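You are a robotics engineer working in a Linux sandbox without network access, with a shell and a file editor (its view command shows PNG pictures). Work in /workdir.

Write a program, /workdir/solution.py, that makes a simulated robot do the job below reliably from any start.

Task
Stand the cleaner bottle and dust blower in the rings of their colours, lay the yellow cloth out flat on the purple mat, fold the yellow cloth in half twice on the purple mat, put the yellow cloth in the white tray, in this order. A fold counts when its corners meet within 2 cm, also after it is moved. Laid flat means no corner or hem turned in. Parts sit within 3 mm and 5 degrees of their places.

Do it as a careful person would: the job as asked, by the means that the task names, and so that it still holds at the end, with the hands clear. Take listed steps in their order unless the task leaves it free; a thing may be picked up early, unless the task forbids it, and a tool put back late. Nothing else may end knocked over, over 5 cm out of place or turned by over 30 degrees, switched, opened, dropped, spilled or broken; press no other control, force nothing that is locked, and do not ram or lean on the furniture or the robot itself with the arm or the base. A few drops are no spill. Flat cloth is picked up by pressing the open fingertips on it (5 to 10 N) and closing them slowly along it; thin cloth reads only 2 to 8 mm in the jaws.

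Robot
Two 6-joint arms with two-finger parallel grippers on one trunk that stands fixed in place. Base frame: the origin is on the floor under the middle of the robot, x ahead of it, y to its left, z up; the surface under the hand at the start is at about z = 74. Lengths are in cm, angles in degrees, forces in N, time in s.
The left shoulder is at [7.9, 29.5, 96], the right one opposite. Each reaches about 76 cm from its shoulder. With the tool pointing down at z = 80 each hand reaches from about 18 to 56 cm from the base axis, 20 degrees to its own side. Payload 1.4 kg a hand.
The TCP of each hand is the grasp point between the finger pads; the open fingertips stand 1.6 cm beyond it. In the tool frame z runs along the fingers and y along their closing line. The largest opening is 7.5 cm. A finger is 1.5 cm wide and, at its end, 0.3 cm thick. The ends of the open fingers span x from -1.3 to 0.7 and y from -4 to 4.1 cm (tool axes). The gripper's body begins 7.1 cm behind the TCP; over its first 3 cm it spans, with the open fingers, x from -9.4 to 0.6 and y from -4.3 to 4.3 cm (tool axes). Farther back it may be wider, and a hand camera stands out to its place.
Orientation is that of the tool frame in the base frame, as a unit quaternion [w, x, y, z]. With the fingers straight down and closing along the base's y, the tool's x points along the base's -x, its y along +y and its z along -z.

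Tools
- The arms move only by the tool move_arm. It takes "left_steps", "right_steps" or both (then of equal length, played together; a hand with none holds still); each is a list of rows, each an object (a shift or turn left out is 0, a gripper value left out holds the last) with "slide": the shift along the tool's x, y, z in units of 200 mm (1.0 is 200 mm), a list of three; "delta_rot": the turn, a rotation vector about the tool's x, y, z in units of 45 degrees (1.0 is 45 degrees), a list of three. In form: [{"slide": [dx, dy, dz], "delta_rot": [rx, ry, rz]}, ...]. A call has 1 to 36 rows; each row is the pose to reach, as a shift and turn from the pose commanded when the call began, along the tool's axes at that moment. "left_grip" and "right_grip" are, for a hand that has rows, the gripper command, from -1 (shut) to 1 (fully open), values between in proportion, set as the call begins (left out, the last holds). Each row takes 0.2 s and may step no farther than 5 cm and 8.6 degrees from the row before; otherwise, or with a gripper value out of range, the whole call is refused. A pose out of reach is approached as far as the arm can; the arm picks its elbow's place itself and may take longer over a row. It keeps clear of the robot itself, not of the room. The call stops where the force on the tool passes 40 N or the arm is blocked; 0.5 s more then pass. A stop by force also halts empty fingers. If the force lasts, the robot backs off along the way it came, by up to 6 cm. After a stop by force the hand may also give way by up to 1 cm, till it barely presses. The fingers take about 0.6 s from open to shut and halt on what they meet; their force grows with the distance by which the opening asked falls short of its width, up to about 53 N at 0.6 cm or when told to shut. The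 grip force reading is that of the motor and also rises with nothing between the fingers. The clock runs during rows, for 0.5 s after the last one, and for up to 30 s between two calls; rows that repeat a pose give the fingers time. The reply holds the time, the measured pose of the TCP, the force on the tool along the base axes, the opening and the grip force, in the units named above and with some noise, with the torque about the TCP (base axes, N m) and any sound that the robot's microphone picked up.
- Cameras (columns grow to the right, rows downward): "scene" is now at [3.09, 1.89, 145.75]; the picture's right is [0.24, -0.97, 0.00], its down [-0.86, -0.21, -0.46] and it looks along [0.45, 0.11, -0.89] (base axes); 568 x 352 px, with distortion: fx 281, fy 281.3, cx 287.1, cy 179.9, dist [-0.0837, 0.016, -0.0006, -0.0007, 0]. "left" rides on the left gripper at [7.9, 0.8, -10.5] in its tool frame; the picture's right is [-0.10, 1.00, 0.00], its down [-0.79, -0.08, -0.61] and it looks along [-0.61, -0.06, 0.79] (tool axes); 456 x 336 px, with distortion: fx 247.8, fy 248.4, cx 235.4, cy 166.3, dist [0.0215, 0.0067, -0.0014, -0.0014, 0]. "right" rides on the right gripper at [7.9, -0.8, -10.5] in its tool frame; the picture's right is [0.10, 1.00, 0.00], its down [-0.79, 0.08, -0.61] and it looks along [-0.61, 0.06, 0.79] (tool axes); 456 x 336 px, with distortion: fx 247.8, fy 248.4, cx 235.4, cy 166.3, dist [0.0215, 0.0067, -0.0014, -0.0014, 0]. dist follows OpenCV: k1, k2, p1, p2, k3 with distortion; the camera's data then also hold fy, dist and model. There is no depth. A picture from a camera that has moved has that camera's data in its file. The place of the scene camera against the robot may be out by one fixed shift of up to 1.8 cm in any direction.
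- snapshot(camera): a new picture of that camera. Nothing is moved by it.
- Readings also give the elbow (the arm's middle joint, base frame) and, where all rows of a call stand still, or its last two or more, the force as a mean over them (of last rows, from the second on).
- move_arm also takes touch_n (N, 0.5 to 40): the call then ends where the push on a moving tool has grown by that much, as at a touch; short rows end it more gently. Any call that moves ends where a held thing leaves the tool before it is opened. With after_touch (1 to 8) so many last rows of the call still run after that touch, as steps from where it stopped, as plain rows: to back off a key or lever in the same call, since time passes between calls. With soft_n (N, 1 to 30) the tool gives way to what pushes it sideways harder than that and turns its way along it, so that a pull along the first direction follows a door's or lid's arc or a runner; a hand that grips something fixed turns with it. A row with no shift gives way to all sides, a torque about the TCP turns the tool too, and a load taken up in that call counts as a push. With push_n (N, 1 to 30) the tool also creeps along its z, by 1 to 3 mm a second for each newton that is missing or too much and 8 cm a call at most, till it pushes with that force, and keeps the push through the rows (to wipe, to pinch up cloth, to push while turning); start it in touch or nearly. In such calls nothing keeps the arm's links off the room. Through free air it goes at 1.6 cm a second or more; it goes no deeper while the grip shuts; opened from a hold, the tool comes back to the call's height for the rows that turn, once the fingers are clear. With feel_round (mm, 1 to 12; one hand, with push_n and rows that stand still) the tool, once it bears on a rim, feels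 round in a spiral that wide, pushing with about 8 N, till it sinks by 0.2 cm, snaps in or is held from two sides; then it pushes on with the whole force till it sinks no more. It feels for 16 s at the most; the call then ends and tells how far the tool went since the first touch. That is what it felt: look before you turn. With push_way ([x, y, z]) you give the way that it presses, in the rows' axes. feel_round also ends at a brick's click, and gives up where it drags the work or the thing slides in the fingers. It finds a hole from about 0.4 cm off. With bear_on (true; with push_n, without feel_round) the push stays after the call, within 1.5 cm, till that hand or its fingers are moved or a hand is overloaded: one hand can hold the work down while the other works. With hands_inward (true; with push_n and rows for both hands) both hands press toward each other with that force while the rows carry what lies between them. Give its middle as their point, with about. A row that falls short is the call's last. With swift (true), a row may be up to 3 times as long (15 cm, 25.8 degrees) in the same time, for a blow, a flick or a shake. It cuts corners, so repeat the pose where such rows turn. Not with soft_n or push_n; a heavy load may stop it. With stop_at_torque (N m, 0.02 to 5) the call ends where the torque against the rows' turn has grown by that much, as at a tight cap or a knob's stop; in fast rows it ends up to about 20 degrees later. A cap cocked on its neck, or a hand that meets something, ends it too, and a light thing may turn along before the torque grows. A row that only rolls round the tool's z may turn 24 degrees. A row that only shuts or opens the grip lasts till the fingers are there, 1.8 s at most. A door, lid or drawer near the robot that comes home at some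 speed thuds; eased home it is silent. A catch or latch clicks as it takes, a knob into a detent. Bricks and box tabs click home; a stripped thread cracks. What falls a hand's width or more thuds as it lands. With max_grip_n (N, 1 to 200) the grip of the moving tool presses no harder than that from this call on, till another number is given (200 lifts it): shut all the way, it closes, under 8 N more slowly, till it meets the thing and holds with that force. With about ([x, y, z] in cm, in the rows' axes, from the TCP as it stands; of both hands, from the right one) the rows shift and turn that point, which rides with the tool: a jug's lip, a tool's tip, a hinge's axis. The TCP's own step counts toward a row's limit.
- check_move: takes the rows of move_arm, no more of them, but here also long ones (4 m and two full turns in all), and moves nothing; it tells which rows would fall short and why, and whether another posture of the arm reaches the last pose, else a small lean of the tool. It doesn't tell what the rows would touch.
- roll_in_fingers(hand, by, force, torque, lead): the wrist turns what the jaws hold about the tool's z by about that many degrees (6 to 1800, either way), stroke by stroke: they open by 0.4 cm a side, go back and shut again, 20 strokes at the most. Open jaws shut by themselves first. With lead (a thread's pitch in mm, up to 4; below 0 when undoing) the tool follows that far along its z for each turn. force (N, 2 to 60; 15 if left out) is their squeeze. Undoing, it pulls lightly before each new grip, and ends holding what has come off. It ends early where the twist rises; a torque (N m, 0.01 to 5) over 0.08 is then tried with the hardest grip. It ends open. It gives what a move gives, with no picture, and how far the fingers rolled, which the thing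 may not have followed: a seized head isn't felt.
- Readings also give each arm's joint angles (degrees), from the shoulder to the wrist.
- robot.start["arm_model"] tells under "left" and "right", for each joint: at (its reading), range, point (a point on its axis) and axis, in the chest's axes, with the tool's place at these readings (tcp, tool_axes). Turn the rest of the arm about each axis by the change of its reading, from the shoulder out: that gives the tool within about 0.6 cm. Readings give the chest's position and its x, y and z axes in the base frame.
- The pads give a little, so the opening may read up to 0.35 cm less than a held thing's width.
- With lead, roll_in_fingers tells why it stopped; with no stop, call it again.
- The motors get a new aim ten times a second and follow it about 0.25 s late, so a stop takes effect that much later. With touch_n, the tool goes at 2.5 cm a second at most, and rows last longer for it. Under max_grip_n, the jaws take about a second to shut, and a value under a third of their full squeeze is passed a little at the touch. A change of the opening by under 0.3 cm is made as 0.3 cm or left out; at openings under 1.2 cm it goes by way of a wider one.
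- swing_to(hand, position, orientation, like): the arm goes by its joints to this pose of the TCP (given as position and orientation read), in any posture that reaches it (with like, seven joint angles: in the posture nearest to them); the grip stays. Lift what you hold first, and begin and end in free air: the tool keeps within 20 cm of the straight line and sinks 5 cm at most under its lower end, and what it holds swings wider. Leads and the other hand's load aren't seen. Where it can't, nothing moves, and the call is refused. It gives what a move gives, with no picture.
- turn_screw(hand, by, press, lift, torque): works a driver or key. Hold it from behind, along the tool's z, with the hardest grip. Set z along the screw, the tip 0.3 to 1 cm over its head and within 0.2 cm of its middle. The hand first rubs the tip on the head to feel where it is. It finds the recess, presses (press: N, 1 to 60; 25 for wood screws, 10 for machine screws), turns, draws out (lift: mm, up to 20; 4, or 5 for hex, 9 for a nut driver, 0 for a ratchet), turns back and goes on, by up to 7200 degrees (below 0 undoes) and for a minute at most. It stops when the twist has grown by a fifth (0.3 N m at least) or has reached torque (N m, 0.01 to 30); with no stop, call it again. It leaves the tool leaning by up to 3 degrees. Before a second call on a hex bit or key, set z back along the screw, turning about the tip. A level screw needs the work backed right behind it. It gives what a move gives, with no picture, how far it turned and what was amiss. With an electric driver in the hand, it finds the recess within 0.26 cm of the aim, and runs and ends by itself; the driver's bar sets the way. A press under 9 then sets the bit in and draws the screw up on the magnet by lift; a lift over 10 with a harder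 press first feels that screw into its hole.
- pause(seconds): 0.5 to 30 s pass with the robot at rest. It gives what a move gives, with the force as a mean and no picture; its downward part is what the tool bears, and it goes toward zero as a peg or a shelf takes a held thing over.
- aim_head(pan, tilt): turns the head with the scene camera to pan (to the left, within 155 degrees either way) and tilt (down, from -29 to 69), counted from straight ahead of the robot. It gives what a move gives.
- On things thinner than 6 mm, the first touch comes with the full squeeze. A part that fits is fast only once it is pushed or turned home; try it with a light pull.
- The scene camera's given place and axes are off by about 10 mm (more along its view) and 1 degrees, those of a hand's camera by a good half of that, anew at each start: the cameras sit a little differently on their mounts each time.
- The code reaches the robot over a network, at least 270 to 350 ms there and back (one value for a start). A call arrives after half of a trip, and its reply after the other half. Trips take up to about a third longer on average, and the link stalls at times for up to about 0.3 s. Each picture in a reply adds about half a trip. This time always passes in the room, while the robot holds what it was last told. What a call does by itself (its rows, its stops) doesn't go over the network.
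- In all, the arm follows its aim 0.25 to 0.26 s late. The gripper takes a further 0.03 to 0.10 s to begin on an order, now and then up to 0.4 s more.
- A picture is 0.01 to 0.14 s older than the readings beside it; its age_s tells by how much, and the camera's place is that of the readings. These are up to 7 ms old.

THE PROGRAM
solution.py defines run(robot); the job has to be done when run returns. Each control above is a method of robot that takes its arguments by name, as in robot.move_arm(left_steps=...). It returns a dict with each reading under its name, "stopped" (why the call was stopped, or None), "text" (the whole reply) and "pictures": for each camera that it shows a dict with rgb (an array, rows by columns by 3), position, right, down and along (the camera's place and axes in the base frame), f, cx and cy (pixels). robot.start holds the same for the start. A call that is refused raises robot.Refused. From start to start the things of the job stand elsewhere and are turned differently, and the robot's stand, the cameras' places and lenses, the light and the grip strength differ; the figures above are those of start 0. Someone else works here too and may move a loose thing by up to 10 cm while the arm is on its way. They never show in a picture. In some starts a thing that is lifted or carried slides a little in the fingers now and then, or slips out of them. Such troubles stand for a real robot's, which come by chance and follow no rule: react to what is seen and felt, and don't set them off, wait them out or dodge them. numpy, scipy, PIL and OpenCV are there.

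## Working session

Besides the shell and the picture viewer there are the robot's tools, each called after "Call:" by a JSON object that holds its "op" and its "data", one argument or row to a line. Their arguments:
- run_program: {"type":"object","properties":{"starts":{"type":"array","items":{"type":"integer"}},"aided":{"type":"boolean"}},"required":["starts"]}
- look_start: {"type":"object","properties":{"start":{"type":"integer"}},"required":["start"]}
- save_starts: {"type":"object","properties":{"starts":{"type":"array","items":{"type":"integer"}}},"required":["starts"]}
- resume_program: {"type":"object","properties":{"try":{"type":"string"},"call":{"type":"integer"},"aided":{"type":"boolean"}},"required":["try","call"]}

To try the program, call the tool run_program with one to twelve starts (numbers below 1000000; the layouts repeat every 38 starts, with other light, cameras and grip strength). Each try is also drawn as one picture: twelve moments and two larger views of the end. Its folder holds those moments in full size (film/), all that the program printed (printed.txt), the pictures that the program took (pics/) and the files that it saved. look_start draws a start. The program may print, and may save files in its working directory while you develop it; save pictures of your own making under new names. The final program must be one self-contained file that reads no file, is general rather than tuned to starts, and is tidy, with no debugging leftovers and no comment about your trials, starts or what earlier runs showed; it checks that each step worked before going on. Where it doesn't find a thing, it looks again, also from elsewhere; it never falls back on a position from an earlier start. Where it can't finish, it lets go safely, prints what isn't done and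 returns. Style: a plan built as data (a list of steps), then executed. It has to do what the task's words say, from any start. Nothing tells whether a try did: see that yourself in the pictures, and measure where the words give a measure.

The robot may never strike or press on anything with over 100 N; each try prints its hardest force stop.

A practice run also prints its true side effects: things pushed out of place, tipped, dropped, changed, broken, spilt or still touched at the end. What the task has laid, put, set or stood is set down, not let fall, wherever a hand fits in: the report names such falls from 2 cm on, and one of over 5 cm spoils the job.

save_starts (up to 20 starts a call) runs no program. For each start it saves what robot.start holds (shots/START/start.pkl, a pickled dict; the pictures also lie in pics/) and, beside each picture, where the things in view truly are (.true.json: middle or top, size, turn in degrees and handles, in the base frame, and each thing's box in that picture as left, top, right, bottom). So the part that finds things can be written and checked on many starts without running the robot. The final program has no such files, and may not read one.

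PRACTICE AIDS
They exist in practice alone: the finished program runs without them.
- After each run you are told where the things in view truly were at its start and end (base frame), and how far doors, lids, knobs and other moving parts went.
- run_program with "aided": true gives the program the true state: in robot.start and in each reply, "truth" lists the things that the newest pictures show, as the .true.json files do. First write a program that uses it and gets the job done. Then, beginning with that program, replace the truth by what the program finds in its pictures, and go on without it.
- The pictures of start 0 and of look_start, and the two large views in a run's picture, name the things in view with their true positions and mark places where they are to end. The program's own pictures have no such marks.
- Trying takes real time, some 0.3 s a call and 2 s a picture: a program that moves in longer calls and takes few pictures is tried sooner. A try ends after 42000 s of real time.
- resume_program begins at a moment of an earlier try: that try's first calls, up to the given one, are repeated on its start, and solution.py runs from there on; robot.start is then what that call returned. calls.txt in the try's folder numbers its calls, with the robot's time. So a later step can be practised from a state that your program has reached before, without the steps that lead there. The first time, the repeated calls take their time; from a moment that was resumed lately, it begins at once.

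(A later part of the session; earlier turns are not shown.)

```bash
cd /workdir && cat src/85_fold.py src/90_plan.py
```

```text
HALF = 17.7                 # the width of a folded half
BARE = 0.8                  # how far the lower hem is to stand out, so that a pinch takes both layers
ASIDE = 12.7                # how far from its middle the hands press on the upper half to slide it
LAG = {"left": 0.6, "right": 0.05}      # how far it stays behind them, as the left arm gives more that way
FIRST_WAY = 50              # the first fold is laid askew, so that both arms get at the line of the second
SECOND_WAY = 165            # the way in which the second fold is laid
# How the line of each fold comes down: how far it is from its end, and how high.
FIRST_LANDING = ((22, 21.5), (22, 17.3), (14, 14.1), (8, 9.5), (3.5, 4.5), (1, 2), (0, 1.5))
SECOND_LANDING = ((27, 21.5), (27, 16.6), (17.4, 14.1), (12.1, 9.5), (8.1, 4.5), (6, 1.7), (0, 1.2))
SECOND_TILT = 45            # the fingers point along the trailing cloth, so that its layers bend alike
TAUT = 0.8                  # how far each hand is sent outward along a fold's line at least
ASTRIDE = 5.8               # the opening from which the lower hem is pinched up
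SCOOP = 2.8                 # the opening that takes all layers between the fingers
OFF_MIDDLE = 1.2            # how far toward the hems they are taken
PACKET = 17.9               # the side of the cloth when it is folded twice and all its layers are flush
MEET = 2.0                  # how far apart the corners of the folded cloth may be


class Folder(Draper):
    """Folds the flat cloth twice and draws it into the tray."""

    def __init__(self, worker):
        super().__init__(worker)
        self.skew = 0.0     # how far to the left the second fold is taken at the hems, and to the right at the first fold

    def lying(self, way, depth, width, leeway, what):
        """The edges of the cloth, if it lies on the mat with these measures along a way and across it."""
        quad = Quad(self.survey_bench(), self.survey.mat_yaw + way)
        inner = quad.corners + 0.7 * leeway * unit(quad.middle - quad.corners)
        if not (quad.measures(depth, width, leeway) and quad.ragged < leeway + 0.3 and self.on_mat(inner)):
            raise Setback(f"the yellow cloth does not lie {what} on the mat")
        return quad

    @staticmethod
    def stations(grip, middle, ahead, end, way, landing, tilt):
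        """Fingertips on the way that lifts a fold's line, turns it and lays it down at an end, the hems trailing."""
        (point, axes), rows = grip, []
        point = middle + max(length(point - middle) + TAUT, HALF / 2 - 0.2) * unit(point - middle)
        landing = [(end - rest * way, height, 1, 1) for rest, height in landing]
        for place, height, turned, tilted in [(middle, 10, 0, 0), ((2 * middle + landing[0][0]) / 3, 18, 0.3, 0.5)] + landing:
            spin = turn(UP * turned * wrap(bearing(way) - bearing(ahead)))
            rows.append((place + spin[:2, :2] @ (point - middle), height, spin @ turn(at(left_of(ahead), 0) * tilt * tilted) @ axes))
        return rows

    def fold(self, ahead, end, way, landing, tilt):
        """Lifts the cloth by the line that both hands hold; the half that lay ahead of it comes to lie underneath."""
        grips = {hand: (self.place_of(hand), self.worker.tips(hand)[1]) for hand in HANDS}
        middle = np.mean([point for point, _ in grips.values()], 0)
        ways = {hand: [self.above(*row) for row in self.stations(grip, middle, ahead, end, way, landing, tilt)] for hand, grip in grips.items()}
        self.carry({hand: rows[:3] for hand, rows in ways.items()}, step=2, hold=2)
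        self.carry({hand: rows[3:] for hand, rows in ways.items()}, step=1.6, hold=1)
        self.rig.grip(HANDS, 3)
        self.worker.sweep({hand: [shifted(rows[-1], at(way * tilt / 15, 2))] for hand, rows in ways.items()}, step=1.5)
        self.rise(HANDS)

    def hem_misses(self, quad):
        """How far each hand is to slide the upper half toward the fold."""
        middle = quad.corners[[0, 3]].mean(0)
        self.hover({"right": middle}, {"right": facing(bearing(quad.ahead), 25)}, 5)
        bare = bare_hem(self.survey.look("right"), self.worker.table + 0.2, middle, quad.ahead, (-ASIDE, ASIDE))
        if bare is None:
            bare = np.minimum(2 * (HALF - 0.2 - quad.sides[[0, 2]]), -0.1)
        return dict(zip(("right", "left"), BARE - bare))

    def look_at_corner(self, hand, quad, k, floor=0.0):
        """Places near a corner from which the top layer runs on, as a hand sees them from close by."""
        inward = unit(quad.hems(k).sum(0))
        tips = self.above(quad.corners[k] + 3.5 * inward, 8, facing(bearing(inward), 12))
        self.worker.travel(hand, self.worker.reaching(hand, tips), opening=JAWS)
        return upper_layer(self.survey.look(hand), self.worker.table + floor + 0.2, quad.corners[k], quad.hems(k))

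    def side_miss(self, quad):
        """How far the upper half is to go to the left, by how much of the lower one shows at either end."""
        right, left = self.look_at_corner("right", quad, 0)[:, ::-1], self.look_at_corner("left", quad, 3)
        return np.subtract(*(places[places[:, 1] < 4, 0].min(initial=3) for places in (left, right)))

    def slide_upper(self, quad, depths, shifts):
        """Presses both hands on the upper half, each at some distance from the fold, and slides it."""
        points = {hand: quad.corners[1:3].mean(0) - depths[hand] * quad.ahead + sign * ASIDE * quad.left for hand, sign in SIGN.items()}
        ends = {hand: self.above(points[hand] + shifts[hand] + 2.5 * quad.ahead, 0, facing(bearing(-quad.left), 8)) for hand in HANDS}
        axes = {hand: self.worker.reaching(hand, end)[1] for hand, end in ends.items()}
        self.hover(points, axes, 3.5, opening=0)
        self.press(points, axes, 4, 0.3)
        self.slide({hand: shift for hand, shift in shifts.items() if length(shift) > 0.15})
        self.bear_down(HANDS, 4, {hand: 1.2 * sign * quad.left for hand, sign in SIGN.items()}, 0.4, hold=1)
        self.rise(HANDS, 5)

    def match_hems(self):
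        """Slides the upper half of the first fold till the lower hem stands out evenly and by very little, and the ends are flush."""
        for attempt in range(8):
            quad = self.lying(FIRST_WAY, HALF + 0.5, SIDE + 0.5, 3.5, "folded")
            misses, slack = self.hem_misses(quad), 1 + attempt / 6
            if abs(misses["left"] + misses["right"]) > 0.45 * slack or abs(misses["left"] - misses["right"]) > 0.55 * slack:
                depths = {hand: 4 if miss > -0.2 else 13 for hand, miss in misses.items()}
                drift, twist = 0.25 * np.clip(min(misses.values()), 0, 2), (misses["left"] - misses["right"]) / (2 * ASIDE)
                self.slide_upper(quad, depths, {hand: (miss + np.clip(2 * miss, -0.25, LAG[hand])) * quad.ahead +
                                                (drift + twist * depths[hand]) * quad.left for hand, miss in misses.items()})
                continue
            miss = self.side_miss(quad)
            if abs(miss) < 0.45 * slack:
                return
            self.slide_upper(quad, dict.fromkeys(HANDS, 13), dict.fromkeys(HANDS, (miss + 0.3 * np.sign(miss)) * quad.left))
        raise Setback("the hems of the yellow cloth do not meet")

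    def middle_of(self, hand, place, inward, axes):
        """The middle of a long edge, as seen by the hand that is to pinch it."""
        tips = shifted(self.above(place + 6 * inward * (axes[:2, 0] @ inward > 0), 0, axes), -12.5 * axes[:, 2])
        self.worker.travel(hand, self.worker.reaching(hand, tips), opening=0, hold=1, max_grip_n=200)
        sheet, along = self.sheet(hand), left_of(inward)
        ends = [side * sheet.edge_offset(place + 6.5 * inward - side * HALF * along, side * along, 3, 4.5) for side in (1, -1)]
        aside, deeper = np.nan_to_num([np.mean(ends), sheet.edge_offset(place, inward, 2.5, 4.5)])
        return place + aside * (abs(aside) < 1) * along + deeper * inward

    def fold_once(self):
        """Lifts the cloth by its middle line, lays it down folded and matches its hems."""
        quad = self.lying(0, SIDE, SIDE, 1.6, "flat")
        places = {"left": quad.corners[2:].mean(0), "right": quad.corners[:2].mean(0)}
        axes = {hand: facing(bearing(-sign * quad.left), 8) for hand, sign in SIGN.items()}
        points = {hand: self.middle_of(hand, places[hand], -sign * quad.left, axes[hand]) - INSET * sign * quad.left for hand, sign in SIGN.items()}
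        self.pinch_line(points, axes)
        way = heading(self.survey.mat_yaw + FIRST_WAY)
        middle = self.spot(max(41.5, self.near + 20), min(self.robot_line + 4, self.tray_side - 21.5))
        self.fold(quad.ahead, middle + (HALF / 2 - 1.2) * way, way, FIRST_LANDING, 0)
        self.match_hems()

    def press_heels(self, hand, point, axes, opening, force=FIRM):
        """Presses the lowest corners of the open, leaning fingertips on a point; gives where they have come to rest."""
        heel = 0.7 * np.sign(-axes[2, 0]) * axes[:, 0]
        self.worker.sweep({hand: [self.above(point - heel[:2], 3.5, axes)]}, opening=opening, hold=1)
        self.press({hand: point - heel[:2]}, {hand: axes}, force, 0.3)
        return self.fingertips(hand) + heel

    def press_spine(self, place, inward, shift):
        """Presses the left hand on the middle of the first fold."""
        hand, yaw = "left", bearing(inward)
        axes = max(facing(yaw + 180, -20), facing(yaw, 20), key=lambda axes: min(self.arms[hand].slack(self.touching(place, axes, 4)), 4))
        return self.press_heels(hand, self.middle_of(hand, place, inward, axes) + 0.6 * inward + shift, axes, GATHER)[:2], axes

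    def press_hems(self, aim, inward, axes):
        """Presses the right hand on the lower hem and closes the fingers a little, till that is seen to rise between them."""
        hand, along = "right", left_of(inward)
        for _ in range(7):
            heel = self.press_heels(hand, aim, axes, ASTRIDE)
            self.gather([hand], (GATHER,))
            sheet = self.sheet(hand, heel[2] - 0.15 - self.worker.table)
            edge = np.mean([sheet.edge_offset(heel[:2] + aside * along, inward, 3) for aside in (-4.5, 4.5)])
            if np.isnan(edge):
                break
            if edge < 0.5 and sheet.edge_offset(heel[:2] + 3 * inward, inward, 5, 1.5, 0) + 3 > edge + 0.5:
                return
            self.bear_down([hand], FIRM, hold=1, opening=ASTRIDE)
            self.rise([hand], 2.5)
            aim = aim + 0.6 * (edge + 0.1) * inward
            if abs(edge + 0.1) < 0.3:
                self.press_heels(hand, aim + 2 * inward, axes, ASTRIDE, 4)
                self.slide({hand: 0.6 * inward})
                self.rise([hand], 2.5)
        raise Setback("the fingers do not get the lower hem")

    def pinch_ridge(self, heels, axes):
        """Shuts both pressed hands on the ridge between them; one that this leaves empty pinches once more, farther in."""
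        self.gather(HANDS, CLOSING)
        for hand, farther in zip(HANDS, (1, 0.6)):
            if self.arms[hand].gap < EMPTY:
                self.rise([hand], 2.5)
                self.press_heels(hand, heels[hand] + farther * unit(heels[other(hand)] - heels[hand]), axes[hand], GATHER)
                self.gather([hand], CLOSING)
        self.held.update(HANDS)
        self.carry({hand: [shifted(self.worker.tips(hand), at(0.4 * unit(heels[hand] - heels[other(hand)]), 2))] for hand in HANDS}, step=0.6)

    def fold_twice(self):
        """Raises a ridge across the middle of the strip, takes it at both ends and lays the strip down by that line."""
        quad = self.lying(FIRST_WAY, HALF, SIDE, 2.2, "folded")
        heels, axes = {}, {"right": facing(bearing(quad.ahead), 34)}
        heels["left"], axes["left"] = self.press_spine(quad.corners[1:3].mean(0), -quad.ahead, -self.skew * quad.left)
        place = quad.corners[[0, 3]].mean(0)
        seen = self.middle_of("right", place, quad.ahead, axes["right"])
        heels["right"] = seen + 0.6 * quad.ahead + (self.skew - 0.3 - (seen - place) @ quad.left / 2) * quad.left
        self.press_hems(heels["right"], quad.ahead, axes["right"])
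        self.pinch_ridge(heels, axes)
        end = self.spot(max(42, self.near + 9), min(self.robot_line + 4, self.tray_side - 23.5))
        self.fold(quad.left, end, heading(self.survey.mat_yaw + SECOND_WAY), SECOND_LANDING, SECOND_TILT)
        quad = self.lying(SECOND_WAY, PACKET, PACKET, 2.8, "folded twice")
        top = self.top_corner("right", quad)
        self.allow_for_skew(quad, top)
        self.check_corners(quad, top, 0.6)

    def top_corner(self, hand, quad, floor=0.0):
        """How far inside of the outline's corner the top layer of the folded cloth ends, along either hem."""
        return min(self.look_at_corner(hand, quad, 3, floor), key=length, default=np.full(2, HALF))

    def allow_for_skew(self, quad, top):
        """Halves that lie askew widen the outline, and the top corner tells which way; a next fold is taken to make up for that."""
        wider = max(quad.sides[3] - PACKET - 0.3, 0)
        self.skew = np.clip(self.skew + 0.2 * (wider - 2 * np.clip(top[0] - 1.2, 0, wider)), -0.6, 0.6)

    def check_corners(self, quad, top, leeway):
        """Makes sure that all four corners meet: the top one is seen, and a hidden one that is off changes the outline.

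        A fold that is in doubt is made anew as long as there is much time left."""
        doubt = max(2.5 * (length(top) - MEET), np.abs(quad.sides - PACKET).max()) - leeway
        if doubt > 1.2 * self.rig.time_used ** 3:
            raise Setback("the corners of the yellow cloth do not meet")
        if doubt > 0.3:
            print("Time is short: the corners of the yellow cloth may be more than 2 cm apart.")

    def lying_in_tray(self):
        """The edges of the cloth, if it lies folded in the tray's large compartment."""
        middle, yaw = self.worker.in_tray(CLOTH_SPOT), self.worker.tray[1]
        quad = Quad(Sheet(self.worker.overview(), self.survey, TRAY_FLOOR + 0.4), yaw + 90)
        if np.abs((quad.tips - middle[:2]) @ turn([0, 0, yaw])[:2, :2]).max() > COMPARTMENT / 2 + 1 or not quad.measures(PACKET, PACKET, 2.8):
            raise Setback("the yellow cloth does not lie folded in the tray")
        return quad

    @staticmethod
    def leading(way, tilt):
        """Tool axes for a hand that leads along a way with one finger above the other."""
        return turn(at(heading(way + 90), 0) * tilt) @ facing(way - 90)

    def scoop(self):
        """Slips the lower finger under the last fold and shuts the jaws on all layers; gives the way out and how far in they hold."""
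        for force, back in ((3, 0.8), (5, 0.5), (7, 0.2)):
            quad = self.lying(SECOND_WAY, PACKET, PACKET, 2.2, "folded twice")
            edge, way, axes = quad.corners[1:3].mean(0) + OFF_MIDDLE * quad.left, quad.ahead, self.leading(bearing(quad.ahead), 57)
            lower = axes[:, 1] * (SCOOP / 2 + 0.3)
            start = edge + 1.3 * way - lower[:2]
            self.hover({"left": start + way}, {"left": axes}, 5, SCOOP)
            self.press({"left": start}, {"left": axes}, force, -lower[2])
            self.slide({"left": -3.3 * way}, force, step=0.2)
            self.slide({"left": back * way}, 3, step=0.3)
            self.rig.grip(["left"], 0)
            if self.arms["left"].gap >= EMPTY:
                self.held.add("left")
                return way, (edge - self.fingertips("left")[:2]) @ way
            self.rise(["left"])
        raise Setback("the fingers do not get under the yellow cloth")

    def draw_into_tray(self):
        """Draws the cloth by its last fold over the tray's rim, so that its layers stay together."""
        worker, (out, depth) = self.worker, self.scoop()
        first, last, end = bearing(out), worker.tray[1] + 90, HALF / 2 + 0.8 - depth
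        way = [self.above(self.place_of("left") + 5 * unit(out + heading(last)), 3, self.leading(first + wrap(last - first) / 4, 52))]
        way += [(worker.in_tray((CLOTH_SPOT[0] - OFF_MIDDLE, aside), height), self.leading(last + askew, tilt))
                for aside, height, askew, tilt in ((-19, 5, 15, 48), (-12, 5.5, 5, 46), (end - 8, 4.5, 0, 44), (end, 2.4, 0, 36))]
        self.carry({"left": way}, step=1.2, hold=1)
        self.rig.grip(["left"], 2)
        worker.sweep({"left": [shifted(way[-1], at(2.8 * heading(last), 3.4))]}, step=0.8)
        self.rise(["left"])
        quad = self.lying_in_tray()
        self.check_corners(quad, self.top_corner("left", quad, TRAY_FLOOR), 1.35)


# ---------------------------------------------------------------- the plan

# What is to be done and how, how the hands are emptied if that fails, and how many steps to go back then.
Step = collections.namedtuple("Step", "words act let_go back")
SETBACKS = 25


def build_plan(worker):
    stander, spreader, folder = Stander(worker), Spreader(worker), Folder(worker)
    return [Step("survey the bench", worker.calibrate, worker.park, 0),
            Step("stand the cleaner bottle in the blue ring", lambda: stander.stand(BOTTLE), stander.put_down, 0),
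            Step("stand the dust blower in the red ring", lambda: stander.stand(BLOWER), stander.put_down, 0),
            Step("lay the yellow cloth flat on the mat", spreader.spread, spreader.put_down, 0),
            Step("fold the yellow cloth in half", folder.fold_once, folder.put_down, 1),
            Step("fold the yellow cloth in half again", folder.fold_twice, folder.put_down, 2),
            Step("put the yellow cloth in the tray", folder.draw_into_tray, folder.put_down, 3)]


def execute(plan, robot):
    done, setbacks = 0, 0
    while done < len(plan):
        step = plan[done]
        try:
            step.act()
            done += 1
        except (Setback, Trouble, robot.Refused) as failure:
            step.let_go()
            setbacks += 1
            if isinstance(failure, Trouble) or setbacks > SETBACKS:
                print(f"Stopped: {failure}. Not done: {'; '.join(step.words for step in plan[done:])}.")
                return
            done -= step.back
            print(f"Once more, since {failure}: {plan[done].words}.")


def run(robot):
    worker = Worker(robot)
    execute(build_plan(worker), robot)
    worker.park()
```

```bash
cd /workdir && cat src/50_sheet.py src/60_job.py
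```

```text
# ---------------------------------------------------------------- the cloth in a picture

SIDE = 35.4
DIAGONAL = SIDE * math.sqrt(2)
INSET = 2.1             # from a hem to the middle of a pinch whose ridge crosses it


def own_fingers(view):
    """Mask of what a hand's own fingers and body hide from its camera."""
    mask = np.zeros(view.hue.shape, np.uint8)
    if view.name in HANDS:
        finger = np.array([(x, view.gap / 2 + y, z) for z, xs, ys in ((TIP, (-0.8, 0.7), (0, 0.4)), (-7, (-9.4, 0.7), (0, 2.4)))
                           for x in xs for y in ys])
        body = np.array([(x, y, z) for x in (-9.4, 0.7) for y in (-6.2, 6.2) for z in (-6.8, -9)])
        for part in (finger, finger * [1, -1, 1], body):
            pixels = view.project(view.hand_pose[0] + part @ view.hand_pose[1].T)
            cv2.fillConvexPoly(mask, cv2.convexHull(np.clip(pixels, -2000, 2000).astype(np.int32)), 1)
    return cv2.dilate(mask, np.ones((13, 13)))


class Sheet:
    """The outline of the cloth on the table, anticlockwise, as one picture shows it."""

    SPACING = 0.25

    def __init__(self, view, survey, height=0.2):
        pixels = np.argwhere(view.colour("yellow"))[:, ::-1]
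        x, y = survey.to_mat(view.on_plane(pixels, survey.table)).T
        mask = np.zeros(view.hue.shape, np.uint8)
        mask[pixels[:, 1], pixels[:, 0]] = (np.abs(x) < MAT[0] / 2 + 0.5) & (np.abs(y) < 53)
        patches = outlines(cv2.morphologyEx(mask, cv2.MORPH_OPEN, np.ones((3, 3))), 150)
        if not patches:
            raise Setback("the yellow cloth is not in sight")
        patches.sort(key=lambda outline: -cv2.contourArea(outline.astype(np.float32)))
        patches = [self.traced(view, pixels, survey.table + height) for pixels in patches]
        self.points, self.sure = patches[0][:, :2], patches[0][:, 2] > 0.99
        self.share = cv2.contourArea(self.points.astype(np.float32)) / SIDE ** 2
        self.borders = np.vstack([np.c_[rows[:, :2], -outward(rows[:, :2])][rows[:, 2] > 0.99] for rows in patches])

    def traced(self, view, pixels, z):
        """Evenly spaced points of an outline, with whether each is a true edge."""
        normals = outward(pixels, 2)
        pixels = steepest(view.smooth @ np.float32([0.5, 0.5, -1]), pixels, -normals, 2)[0]
        sure = view.shows(pixels, 4) & (sample(own_fingers(view), pixels) == 0)
        rows = np.c_[view.on_plane(pixels, z)[:, :2].clip(-150, 150), sure]
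        if cv2.contourArea(rows[:, :2].astype(np.float32), True) < 0:
            rows = rows[::-1]
        along = np.cumsum(length(rows[:, :2] - np.roll(rows[:, :2], 1, 0)))
        return np.array([np.interp(np.arange(0, along[-1], self.SPACING), along, column, period=along[-1]) for column in rows.T]).T

    def extreme(self, way):
        """Index of the point that lies farthest along a way."""
        return (self.points @ way).argmax()

    def tip_near(self, place, way):
        """The point that stands out farthest along a way near a place, or that place if none is to be seen."""
        close = (length(self.points - place) < 5) & self.sure
        index = np.where(close, self.points @ way, -np.inf).argmax()
        return self.points[index] if close[np.arange(index - 2, index + 3) % len(close)].all() else place

    def inner_points(self):
        """Points inside of the outline, the farthest from it first."""
        points, contour = self.points.mean(0) + grid(18, 2), self.points.astype(np.float32)
        depths = np.array([cv2.pointPolygonTest(contour, point.tolist(), True) for point in points])
        return points[np.argsort(-depths)[:(depths > 2).sum()]]

    def side_grip(self, index, other_end, side, least):
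        """Where to pinch the side that leaves a hem's end, beyond what is turned in there, and how far that is from the hem."""
        tip, out = self.points[index], unit(self.points[index] - other_end)
        depths, widths = ((self.points[(index + side * np.arange(90)) % len(self.points)] - tip) @ np.c_[side * left_of(out), out]).T
        margins = least + np.array([0, 1.6, 3.2])
        before, width, beyond = (np.interp(margins + step, np.maximum.accumulate(depths), widths) for step in (-2, 0, 2))
        best = np.maximum(beyond - before, 1.2).argmin()
        return tip + margins[best] * side * left_of(out) + (width[best] - INSET) * out, margins[best]

    def hems(self, index, span=4.0):
        """The directions in which the outline leaves one of its points."""
        steps = round(span / self.SPACING)
        return [unit(self.points[(index + way * steps) % len(self.points)] - self.points[index]) for way in (1, -1)]

    def corner(self, index, span=4.0):
        """A point of the outline, the way into the cloth from it and its inner angle."""
        ahead, back = self.hems(index, span)
        angle = (bearing(back) - bearing(ahead)) % 360
        return self.points[index], heading(bearing(ahead) + angle / 2), angle

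    def tips(self):
        """Indices of the points that stand out, the sharpest first."""
        found = []
        for index in sorted({self.extreme(heading(way)) for way in range(0, 360, 15)}, key=lambda k: max(self.corner(k)[2], 60)):
            if self.sure[index] and all(length(self.points[index] - self.points[known]) > 3 for known in found):
                found.append(index)
        return found

    def bulge(self, first, last):
        """How far the outline from one point on to another strays from their chord."""
        points = self.points[np.arange(first, first + (last - first) % len(self.points) + 1) % len(self.points)]
        return np.abs((points - points[0]) @ left_of(unit(points[-1] - points[0]))).max()

    def edge_offset(self, place, inward, reach, span=1.6, straight=0.8):
        """How far inward of a place the edge runs that has the cloth on that side; not a number if none is seen."""
        across, along = ((self.borders[:, :2] - place) @ np.c_[inward, left_of(inward)]).T
        near = (np.abs(across) < reach) & (np.abs(along) < span) & (self.borders[:, 2:4] @ inward > straight)
        return np.median(across[near]) if near.sum() > 3 else math.nan


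class Quad:
    """The four straight edges that fit an outline best."""

    def __init__(self, sheet, yaw):
        box = cv2.boxPoints(cv2.minAreaRect(sheet.points.astype(np.float32)))
        yaw += wrap(bearing(box[1] - box[0]) - yaw, 90)
        indices = [sheet.extreme(heading(yaw + way)) for way in (-135, -45, 45, 135)]
        self.tips = tips = sheet.points[indices]
        self.angles = np.array([sheet.corner(index, 3)[2] for index in indices])
        normals, offsets = [], []
        for a, b in zip(tips, np.roll(tips, -1, 0)):
            along, across = ((sheet.points - a) @ np.c_[unit(b - a), left_of(unit(b - a))]).T
            points = np.vstack([a, b, sheet.points[(np.abs(across) < 2.5) & (along > 1) & (along < length(b - a) - 1)]])
            line = cv2.fitLine(points.astype(np.float32), cv2.DIST_L1, 0, 0.01, 0.01).ravel().astype(float)
            normals.append(left_of(line[:2]) * np.sign(line[:2] @ (b - a)))
            offsets.append(normals[-1] @ line[2:])
        normals, offsets = np.array(normals), np.array(offsets)
        # Anticlockwise from the near right corner; the sides are the right, far, left and near one.
        self.corners = np.array([np.linalg.lstsq(normals[[k - 1, k]], offsets[[k - 1, k]], rcond=None)[0] for k in range(4)])
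        self.sides = length(np.roll(self.corners, -1, 0) - self.corners)
        self.middle = self.corners.mean(0)
        self.left = unit(self.corners[2:].sum(0) - self.corners[:2].sum(0))
        self.ahead = -left_of(self.left)
        self.ragged = np.abs((sheet.points @ normals.T - offsets).min(1)).max()
        self.blunt = length(sheet.points - self.corners[:, None]).min(1)

    def hems(self, k):
        return unit(self.corners[[(k + 1) % 4, k - 1]] - self.corners[k])

    def measures(self, depth, width, leeway):
        """Whether its sides are as long as given."""
        return np.abs(self.sides - [depth, width, depth, width]).max() < leeway


def bare_hem(view, z, middle, way, ends):
    """How far the lower hem of a fold stands out at two places along it, or None; the upper hem shows as a dark line."""
    along, across = np.arange(-14, 14.1, 0.5), np.arange(-3, 8, 0.05)
    pixels = view.project(at(middle + along[:, None, None] * left_of(way) + across[:, None] * way, z))
    light = sample(view.rgb @ np.float32([0.5, 0.5, 0]), pixels) + 1
    yellow = sample(view.colour("yellow"), pixels) > 0.5
    seen = (yellow[:, :120].sum(1) > 10) & ~yellow[:, 0] & view.shows(pixels[:, 40]) & (sample(own_fingers(view), pixels[:, 70]) == 0)
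    if seen.sum() < 20:
        raise Setback("the yellow cloth is not where it was seen")
    dips = 1 - light / cv2.morphologyEx(light, cv2.MORPH_CLOSE, np.ones((1, 15)))
    dips = np.array([np.roll(row, -first)[:100] for row, first in zip(dips[seen], yellow[seen].argmax(1))])
    dips[:, :4] = 0
    dips = cv2.GaussianBlur(np.minimum(dips, 0.3), (9, 1), 2)
    lines = grid(3.5, 0.05) + 1
    at_along = lines.mean(1)[:, None] + np.diff(lines) * along[seen] / np.diff(ends)
    scores = dips[np.arange(len(dips)), np.clip(np.round(at_along / 0.05).astype(int), 0, 99)].mean(1)
    return lines[scores.argmax()] - 0.2 if scores.max() > 0.06 else None


def upper_layer(view, z, corner, hems):
    """Places, counted along both hems from the outline's corner, from which the top layer runs on; lower ones lie in its shade."""
    ticks = np.arange(-3, 11, 0.05)
    pixels = view.project(at(corner + ticks[:, None, None] * hems[0] + ticks[:, None] * hems[1], z))
    yellow = cv2.medianBlur(sample(view.colour("yellow"), pixels), 5) > 0.5
    if not yellow[:140, :140].any():
        raise Setback("the yellow cloth is not where it was seen")
    light = np.log(sample(view.rgb @ np.float32([0.5, 0.5, 0]), pixels) + 1)
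    rises = [np.gradient(cv2.GaussianBlur(light, (0, 0), x, sigmaY=y), 0.05, axis=axis) for axis, (x, y) in enumerate(((6, 1.5), (1.5, 6)))]
    unbroken = cv2.blur(np.float32((np.maximum(*rises) > 0.24) | ~yellow), (70, 70), anchor=(0, 0)) < 0.028
    return 0.05 * (np.argwhere(unbroken) - np.argwhere(yellow[:140, :140]).min(0))


# ---------------------------------------------------------------- the job

# Poses for the survey: distance from the arm's base, bearing from the mat's middle, height, turn, lean.
LOOKS = [(30, 0, 27, 0, 15), (33, -16, 22, 60, 10), (40, 0, 29, 35, 35), (41, 8, 21, 75, 5), (50, 0, 22, 0, 30),
         (41, -8, 21, -75, 5), (40, 0, 29, -35, 35), (33, 16, 22, -60, 10), (26, 0, 21, 0, -8)]

PLATE = np.array([17.5, 42.0, 88.0])            # how far the robot's own plate reaches ahead, aside and up
# How far a way rises over its higher end and swerves to its left; None leaves that to the joints.
DETOURS = [(None, 0), (0, 0), (4, 0), (None, 5), (None, -5), (0, 7), (0, -7), (0, None), (8, 0), (0, 13), (0, -13), (12, 0), (6, 10), (6, -10)]
ARMS_APART = 3.5                                # the robot keeps its arms this far from each other


def box_distance(beyond):
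    """Distance from a box, given how far points lie beyond its faces."""
    return length(np.maximum(beyond, 0)) + np.minimum(beyond.max(-1), 0)


class Worker:
    """Moves and looks that every step of the job needs."""

    def __init__(self, robot):
        self.rig = Rig(robot)
        self.arms = self.rig.arms
        self.survey = Survey(self.rig)
        self.poses = {}         # where the bottle and the blower were last seen
        self.tray = None        # its middle and turn

    @property
    def table(self):
        return self.survey.table

    def parked(self, hand):
        way = self.survey.mat_yaw + (42 if hand == "left" else -12)
        return at(self.arms[hand].linkage.base + 19 * heading(way), self.table + 26), facing(way, 7)

    def is_parked(self, hand):
        return length(self.arms[hand].pose[0] - self.parked(hand)[0]) < 3.5

    def park(self, *hands):
        """Gets hands out of the way; where one has crossed to the other's side, the farther one goes first."""
        hands = sorted(hands or HANDS, key=lambda hand: -self.arms[hand].pose[0][0])
        crossed = any(SIGN[hand] * self.arms[hand].pose[0][1] < -5 for hand in hands)
        for group in [hands] * (not crossed) + [[hand] for hand in hands] * 2:
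            ways = {hand: self.route(hand, self.parked(hand)) for hand in group if not self.is_parked(hand)}
            if ways:
                self.rig.move(ways, opening=JAWS)

    def in_tray(self, spot, height=TRAY_FLOOR):
        return at(self.tray[0] + turn([0, 0, self.tray[1]])[:2, :2] @ spot, self.table + height)

    def free_space(self, points, ignore):
        """Distance of each point from all on and round the table that a hand must not hit."""
        height = points[:, 2] - self.table
        x, y = self.survey.to_mat(points).T
        gaps = [MAT[0] / 2 - x, y + 52,
                box_distance(np.c_[points[:, 0], np.abs(points[:, 1]), points[:, 2]] - PLATE)]
        gaps += [box_distance(np.c_[length(points[:, :2] - arm.linkage.base) - 7, points[:, 2] - 104]) for arm in self.arms.values()]
        if self.tray:
            x, y = ((points[:, :2] - self.tray[0]) @ turn([0, 0, self.tray[1]])[:2, :2]).T
            rim = box_distance(np.abs(np.c_[x, y]) - TRAY / 2)
            walls = np.minimum(np.abs(rim), np.maximum(np.abs(x - 8.6), rim))
            gaps.append(box_distance(np.c_[walls - 0.3, height - TRAY_RIM - 0.8]))
        for thing, (base, frame) in self.poses.items():
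            if thing is not ignore:
                local = (points - base) @ frame
                gaps.append(box_distance(np.c_[length(local[:, :2]) - thing.radius, local[:, 2] - thing.height, -local[:, 2]]))
        return np.min(gaps, 0)

    def margin(self, hand, poses, ignore=None, load=None):
        """The least room, in cm, that the hand and the joints have at these poses; a load is a thing and its hold."""
        balls = [hand_balls()]
        if load:
            ignore, (base, frame) = load
            balls.append([(*(base + frame[:, 2] * level), ignore.radius) for level in np.arange(1.5, ignore.height - 1, 2.5)])
        balls = np.vstack(balls)
        points = np.vstack([position + balls[:, :3] @ axes.T for position, axes in poses])
        may_touch = np.tile(balls[:, 2] > -3, len(poses))
        gaps = np.minimum(self.free_space(points, ignore), points[:, 2] - self.table + 2.5 * may_touch)
        arm, neighbour = self.arms[hand], self.arms[other(hand)]
        beside = neighbour.balls(neighbour.goal)
        return min((gaps - np.tile(balls[:, 3], len(poses))).min(),
                   *(min(arm.slack(pose) / 4, room_between(arm.balls(pose), beside) - ARMS_APART) for pose in poses))

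    def route(self, hand, goal, load=None):
        """Way points to a pose: straight if that is clear, else over or round what stands in the way."""
        arm = self.arms[hand]
        start = arm.goal
        joints = [arm.linkage.inverse(*pose) for pose in (start, goal)]
        side = at(unit(left_of(goal[0][:2] - start[0][:2])), 0)
        enough = min(2.5, self.margin(hand, [start, goal], load=load) - 0.1)
        tried = []
        for rise, aside in DETOURS:
            way = []
            for share in (0.12, 0.3, 0.5, 0.7, 0.88):
                position, axes = arm.linkage.forward(joints[0] + (joints[1] - joints[0]) * share)
                if aside is not None:
                    position = between(start, goal, share)[0] + side * aside * math.sin(math.pi * share) ** 0.5
                if rise is not None:
                    position[2] = max(start[0][2], goal[0][2]) + rise
                way.append((position, axes))
            way.append(goal)
            tried.append((self.margin(hand, [row[0] for row in in_steps([start], zip(way), 3, 20)], load=load), way))
            if tried[-1][0] >= enough:
                return way
        return max(tried, key=lambda entry: entry[0])[1]

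    def travel(self, hand, goal, load=None, **options):
        return self.rig.move({hand: self.route(hand, goal, load)}, **options)

    def tips(self, hand):
        """Where the fingertips of a hand were last sent, with the tool's axes."""
        position, axes = self.arms[hand].goal
        return position + TIP * axes[:, 2], axes

    def reaching(self, hand, tips):
        """The tool's pose for given fingertips, pitched outward and turned back as far as the arm's reach and wrist demand."""
        arm = self.arms[hand]
        hinge = at(heading(arm.bearing_to(tips[0]) - 90), 0)
        tried = []
        for pitch in range(95):
            axes = turn(hinge * pitch) @ tips[1]
            roll = arm.linkage.inverse(tips[0] - TIP * axes[:, 2], axes)[5] - arm.offsets[5]
            axes = axes @ turn(UP * arm.linkage.sign * (np.clip(roll, *(arm.linkage.limits[5] + [7.5, -7.5])) - roll))
            pose = tips[0] - TIP * axes[:, 2], axes
            tried.append((arm.slack(pose), pose))
            if tried[-1][0] > 7:
                break
        return max(tried, key=lambda entry: entry[0])[1]

    def sweep(self, ways, step=2.2, **options):
        """Moves the fingertips of the hands through their way points at an even pace."""
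        rows = in_steps([self.tips(hand) for hand in ways], zip(*ways.values()), step, 6)
        ways = {hand: [self.reaching(hand, tips) for tips in way] for hand, way in zip(ways, zip(*rows))}
        return self.rig.move(ways, step=4.5, **options)

    def find_mat(self):
        view = self.survey.view("scene", self.rig.robot.start["pictures"]["scene"])
        for pan in (None, 0, -40, 40):
            if pan is not None:
                self.rig.call("aim_head", pan=pan, tilt=58)
                view = self.survey.look("scene")
            if self.survey.find_mat(view):
                return
        raise Trouble("the purple mat is not in sight")

    def calibrate(self):
        survey = self.survey
        self.find_mat()
        self.park()
        self.rig.call("aim_head", pan=bearing(survey.from_mat([0, 3])), tilt=60)
        view = survey.look("scene")
        survey.find_mat(view)
        survey.add(view)
        for hand, arm in self.arms.items():
            views = []
            for reach, swing, height, twist, lean in LOOKS:
                way = arm.bearing_to(survey.mat_middle) + swing
                pose = at(arm.linkage.base + reach * heading(way), self.table + height), facing(way + twist, lean)
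                if arm.slack(pose) > 2:
                    self.rig.move({hand: pose}, hold=1)
                    views.append(survey.look(hand))
                    survey.add(views[-1])
            survey.add_fingers(views)
            self.park(hand)
        if survey.solve() > 1.5:
            raise Trouble("the cameras do not agree on the mat's place")

    def overview(self):
        """A picture of the bench with both arms out of the way."""
        self.park()
        return self.survey.look("scene")

    def locate_tray(self, view):
        near = self.tray or (self.survey.from_mat([-14, 36]), self.survey.mat_yaw)
        score, middle, yaw = find_tray(view, self.table, *near)
        if score > 0.09:
            self.tray = middle, yaw
        return score > 0.09
```

```bash
cd /workdir && for s in 27 31 34; do echo == $s; n=$(grep -n "do not get at" runs/153_start$s/dbg.txt | head -1 | cut -d: -f1); sed -n "$((n-8)),$((n+3))p" runs/153_start$s/dbg.txt | cut -c1-330; done
```

```text
== 27
[530]    flat? False share 0.78 ang [106.  90. 119. 109.] tipsides [33.  33.3 24.3 32. ] sides [33.4 34.5 25.4 32.6] ragged 1.2 blunt [0.8 0.2 1.  1. ] mid [48.5  1.1] yaw -7
[530]    hems 1.4:[39. 19.]-[ 31. -12.] 2.0:[ 64. -18.]-[63. 15.] 9.6:[ 64. -18.]-[59. 16.]
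[543]    pinched left [48.2 16.2] yaw -108 lean 0 gap 0.23 right [ 39.1 -11.9] yaw 72 lean 8 gap 0.23
[543] -- lay (-1.00, 8.80, False) t=1233
[545]    margin left -0.0 at [47.4  11.69 76.18]
[547]    margin left -0.0 at [49.4  11.71 78.68]
[551]   <zed> t=1257 open 0.54 top 2.2 (58.5 14.9 0.5) (60.9 -19.5 1.5) (42.3 -21.2 0.4) (40.0 10.5 1.5) sides [34.5 18.7 31.8 19.1]
[553]    REACH left hand  row 16 (row 16: joint 4 at its end (1 is at the shoulder); short by 1.2 cm and 6.0 degrees)
[553]   !! SETBACK the hands do not get at the yellow cloth hover<stretch<g<g
[553] -- put_down () t=1265
[554]    REACH left hand  row 1 (row 1: the arm can't take that pose from this posture; short by 0.0 cm and 4.0 degrees)
[560]   <survey_bench> t=1279 open 0.54 top 2.2 (58.5 14.9 0.5) (60.9 -19.5 1.5) (42.3 -21.2 0.4) (40.0 10.5 1.5) sides [34.5 18.7 31.8 19.1]
== 31
[460]   <stretched> t=1017 open 0.75 top 2.4 (26.0 -19.0 0.4) (57.1 -5.9 1.4) (43.3 23.6 0.1) (25.1 15.1 0.9) sides [33.7 32.5 20.2 34.1]
[460]    flat? False share 0.75 ang [102. 107. 136. 100.] tipsides [33.7 33.2 20.3 34.9] sides [33.8 35.1 19.8 37.6] ragged 1.4 blunt [1.3 0.8 1.2 0.7] mid [38.3  3.5] yaw 15
[460]    hems 0.0:[24. 15.]-[ 26. -19.] 1.3:[58. -7.]-[43. 23.] 6.2:[58. -7.]-[40. 23.]
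[473]    pinched left [35.3 19.4] yaw -92 lean 8 gap 0.22 right [ 33.9 -15.5] yaw 88 lean 8 gap 0.24
[473] -- lay (-1.00, 9.60, False) t=1047
[481]   <zed> t=1072 open 0.37 top 4.4 (45.9 -22.3 0.6) (57.8 -6.4 1.4) (49.2 21.4 0.2) (55.8 6.2 1.7) sides [19.9 29.1 16.6 30.2]
[482]    REACH right hand row 12 (row 12: joint 4 at its end (1 is at the shoulder); short by 1.4 cm and 5.0 degrees)
[483]    REACH left hand  row 15 (row 15: joint 4 at its end (1 is at the shoulder); short by 1.3 cm and 5.0 degrees)
[483]   !! SETBACK the hands do not get at the yellow cloth hover<stretch<g<g
[483] -- put_down () t=1079
[490]   <survey_bench> t=1092 open 0.37 top 4.4 (45.9 -22.3 0.6) (57.8 -6.4 1.4) (49.2 21.4 0.2) (55.8 6.2 1.7) sides [19.9 29.1 16.6 30.2]
[490]    flat? False share 0.36 ang [125. 126. 109. 150.] tipsides [ 7.1 37.4  5.  41.6] sides [10.6 37.2  7.9 48.5] ragged 6.6 blunt [3.7 0.1 0.2 3.8] mid [48.2 -0.1] yaw -2
== 34
[456]   <survey_bench> t=1048 open 0.79 top 3.2 (30.8 -17.8 0.7) (37.9 15.7 1.0) (56.5 10.7 0.5) (65.4 -17.7 1.8) sides [34.2 19.3 29.8 34.5]
[456]    flat? False share 0.81 ang [101.  77. 109. 125.] tipsides [34.2 30.  26.7 33.4] sides [33.3 31.6 28.9 34.5] ragged 2.3 blunt [1.2 0.9 0.3 2.5] mid [47.7 -1.2] yaw -2
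[456]    hems 1.3:[37. 17.]-[ 32. -17.] 3.7:[ 66. -17.]-[63. 13.]
[467]    STOPPED stopped in row 2 (left hand): the held thing left the tool; the commanded pose is now the measured one
[469]    pinched left [48.3 13.7] yaw -107 lean 8 gap 0.22 right [ 39.9 -15.6] yaw 73 lean 8 gap 0.22
[469] -- lay (-1.00, 9.60, False) t=1076
[477]   <zed> t=1100 open 0.52 top 2.9 (42.5 -19.7 1.2) (42.5 13.4 1.0) (57.2 19.5 0.2) (62.4 -15.3 0.4) sides [33.1 15.9 35.1 20.4]
[479]    REACH left hand  row 15 (row 15: joint 4 at its end (1 is at the shoulder); short by 0.6 cm and 1.0 degrees)
[479]   !! SETBACK the hands do not get at the yellow cloth hover<stretch<g<g
[479] -- put_down () t=1108
[486]   <survey_bench> t=1121 open 0.52 top 2.9 (42.5 -19.7 1.2) (42.5 13.4 1.0) (57.2 19.5 0.2) (62.4 -15.3 0.4) sides [33.1 15.9 35.1 20.4]
[486]    flat? False share 0.51 ang [ 94.  95.  99. 104.] tipsides [19.7 34.7 12.4 37.7] sides [21.  34.1 14.8 38.3] ragged 2.1 blunt [1.1 0.  0.3 2. ] mid [51.2  1.6] yaw 5
```

```bash
cd /workdir && cat src/20_rig.py | sed -n 1,145p
```

```text
# ---------------------------------------------------------------- the robot

# Balls (x, y, z, radius in the tool's frame) that cover a finger, from its inner face on, and the rest of the hand.
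FINGER_BALLS = np.array([(0, 0.15, 1, 0.6), (-1, 0.7, -2, 1.4), (-1, 1, -5.5, 1.5), (-4, 1, -5.5, 1.5), (-8, 1, -7, 1.5)])
HAND_BALLS = np.array([(-4.4, 0, -12, 4.6), (-4.4, 0, -17, 4.5), (8, 0, -11, 2.4)])
LIMB_RADII = (7.0, 5.5, 4.5)
PATIENCE = (12000, 35000)       # the seconds, by the robot's clock and by the real one, after which nothing is begun anew


def hand_balls(opening=JAWS):
    finger = FINGER_BALLS + [0, opening / 2, 0, 0]
    return np.vstack([finger, finger * [1, -1, 1, 1], HAND_BALLS])


def room_between(a, b):
    """The least distance between two sets of balls."""
    return (length(a[:, None, :3] - b[:, :3]) - a[:, 3:] - b[:, 3]).min()


class Arm:
    """One arm: its linkage, its calibration and the pose that it was last told."""

    def __init__(self, hand, start):
        self.hand = hand
        self.linkage = Linkage(start["arm_model"][hand], np.array(start["chest position"], float))
        self.offsets = np.zeros(6)
        self.take(start)
        self.told = self.read
        self.adrift = False

    def take(self, reply):
        w, x, y, z = reply[self.hand + "_orientation"]
        self.read = np.array(reply[self.hand + "_position"], float), Rotation.from_quat([x, y, z, w]).as_matrix()
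        self.joints = self.linkage.inverse(*self.read)
        self.gap = reply[self.hand + "_finger_gap"]
        self.force = np.array(reply.get(self.hand + "_mean force", reply[self.hand + "_ft_force"]), float)

    @property
    def pose(self):
        """Where the tool truly is."""
        return self.linkage.forward(self.joints + self.offsets)

    @property
    def goal(self):
        """Where the tool would truly be if it had followed its last command exactly."""
        return self.linkage.forward(self.linkage.inverse(*self.told) + self.offsets)

    def command_for(self, pose):
        q = self.linkage.inverse(*pose)
        if q[2] <= self.linkage.crook:
            return pose
        return self.linkage.forward(q - self.offsets)

    def slack(self, pose):
        return self.linkage.slack(self.linkage.inverse(*pose) - self.offsets)

    def bearing_to(self, point):
        return bearing(np.asarray(point)[:2] - self.linkage.base)

    def balls(self, pose):
        """Balls that cover the whole arm when its tool has a pose."""
        joints, hand = self.linkage.chain(self.linkage.inverse(*pose))[0], hand_balls(4.5)
        limbs = [np.c_[np.linspace(a, b, 6), np.full(6, radius)] for a, b, radius in zip(joints, joints[1:], LIMB_RADII)]
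        return np.vstack(limbs + [np.c_[pose[0] + hand[:, :3] @ pose[1].T, hand[:, 3]]])


def between(a, b, share):
    return a[0] + (b[0] - a[0]) * share, a[1] @ turn(turn_of(a[1].T @ b[1]) * share)


def shifted(pose, shift):
    return pose[0] + shift, pose[1]


def in_steps(starts, legs, step, twist=7.5):
    """Cuts the legs of a way into steps; a leg holds one pose for each hand."""
    rows = []
    for leg in legs:
        count = max(max(length(b[0] - a[0]) / step, length(turn_of(a[1].T @ b[1])) / twist) for a, b in zip(starts, leg))
        count = max(1, math.ceil(count))
        rows += [[between(a, b, (i + 1) / count) for a, b in zip(starts, leg)] for i in range(count)]
        starts = leg
    return rows


class Rig:
    """The robot, moved by true poses in the base frame."""

    def __init__(self, robot):
        self.robot = robot
        self.arms = {hand: Arm(hand, robot.start) for hand in HANDS}
        self.clock, self.begun = 0.0, time.monotonic()

    @property
    def time_used(self):
        """The share of the time for the job that has passed."""
        return max(self.clock / PATIENCE[0], (time.monotonic() - self.begun) / PATIENCE[1])

    def call(self, name, **arguments):
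        reply = getattr(self.robot, name)(**arguments)
        self.clock = reply.get("t", self.clock)
        if "left_position" in reply:
            for arm in self.arms.values():
                arm.take(reply)
        return reply

    def move(self, ways, step=3.5, hold=0, opening=None, exact=False, **options):
        """Moves the hands through their way points, step cm a row; says whether they got through.

        With exact, the command makes up for how far each hand now rests off its last command."""
        arms = [self.arms[hand] for hand in ways]
        ways = [way if isinstance(way, list) else [way] for way in ways.values()]
        if exact:
            ways = [[shifted(pose, np.clip(arm.goal[0] - arm.pose[0], -1, 1)) for pose in way] for arm, way in zip(arms, ways)]
        rows = in_steps([arm.goal for arm in arms], zip(*ways), step)
        rows = [[arm.command_for(pose) for arm, pose in zip(arms, row)] for row in rows + rows[-1:] * hold]
        rows = in_steps([arm.told for arm in arms], rows, 4.9, 8.4)
        for first in range(0, len(rows), 36):
            part = rows[first:first + 36]
            arguments = dict(options)
            for arm, poses in zip(arms, zip(*part)):
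                position, axes = arm.told
                arguments[arm.hand + "_steps"] = [{"slide": ((p - position) @ axes / 20).round(6).tolist(),
                                                   "delta_rot": (turn_of(axes.T @ a) / 45).round(6).tolist()} for p, a in poses]
                if opening is not None:
                    arguments[arm.hand + "_grip"] = 2 * opening / JAWS - 1
            reply = self.call("move_arm", **arguments)
            yielding = "push_n" in options or "soft_n" in options
            short = bool(reply["stopped"])
            for arm, pose in zip(arms, part[-1]):
                short |= not yielding and (length(arm.read[0] - pose[0]) > 2.5 or length(turn_of(arm.read[1].T @ pose[1])) > 8)
            for arm, pose in zip(arms, part[-1]):
                arm.told = arm.read if short or yielding or arm.adrift else pose
                arm.adrift = short or yielding
            if short:
                return False
        return True

    def grip(self, hands, opening, **options):
        """Opens or shuts fingers with the hands at rest."""
        for hand in hands:
            options.update({hand + "_steps": [{}], hand + "_grip": 2 * opening / JAWS - 1})
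        self.call("move_arm", **options)
```

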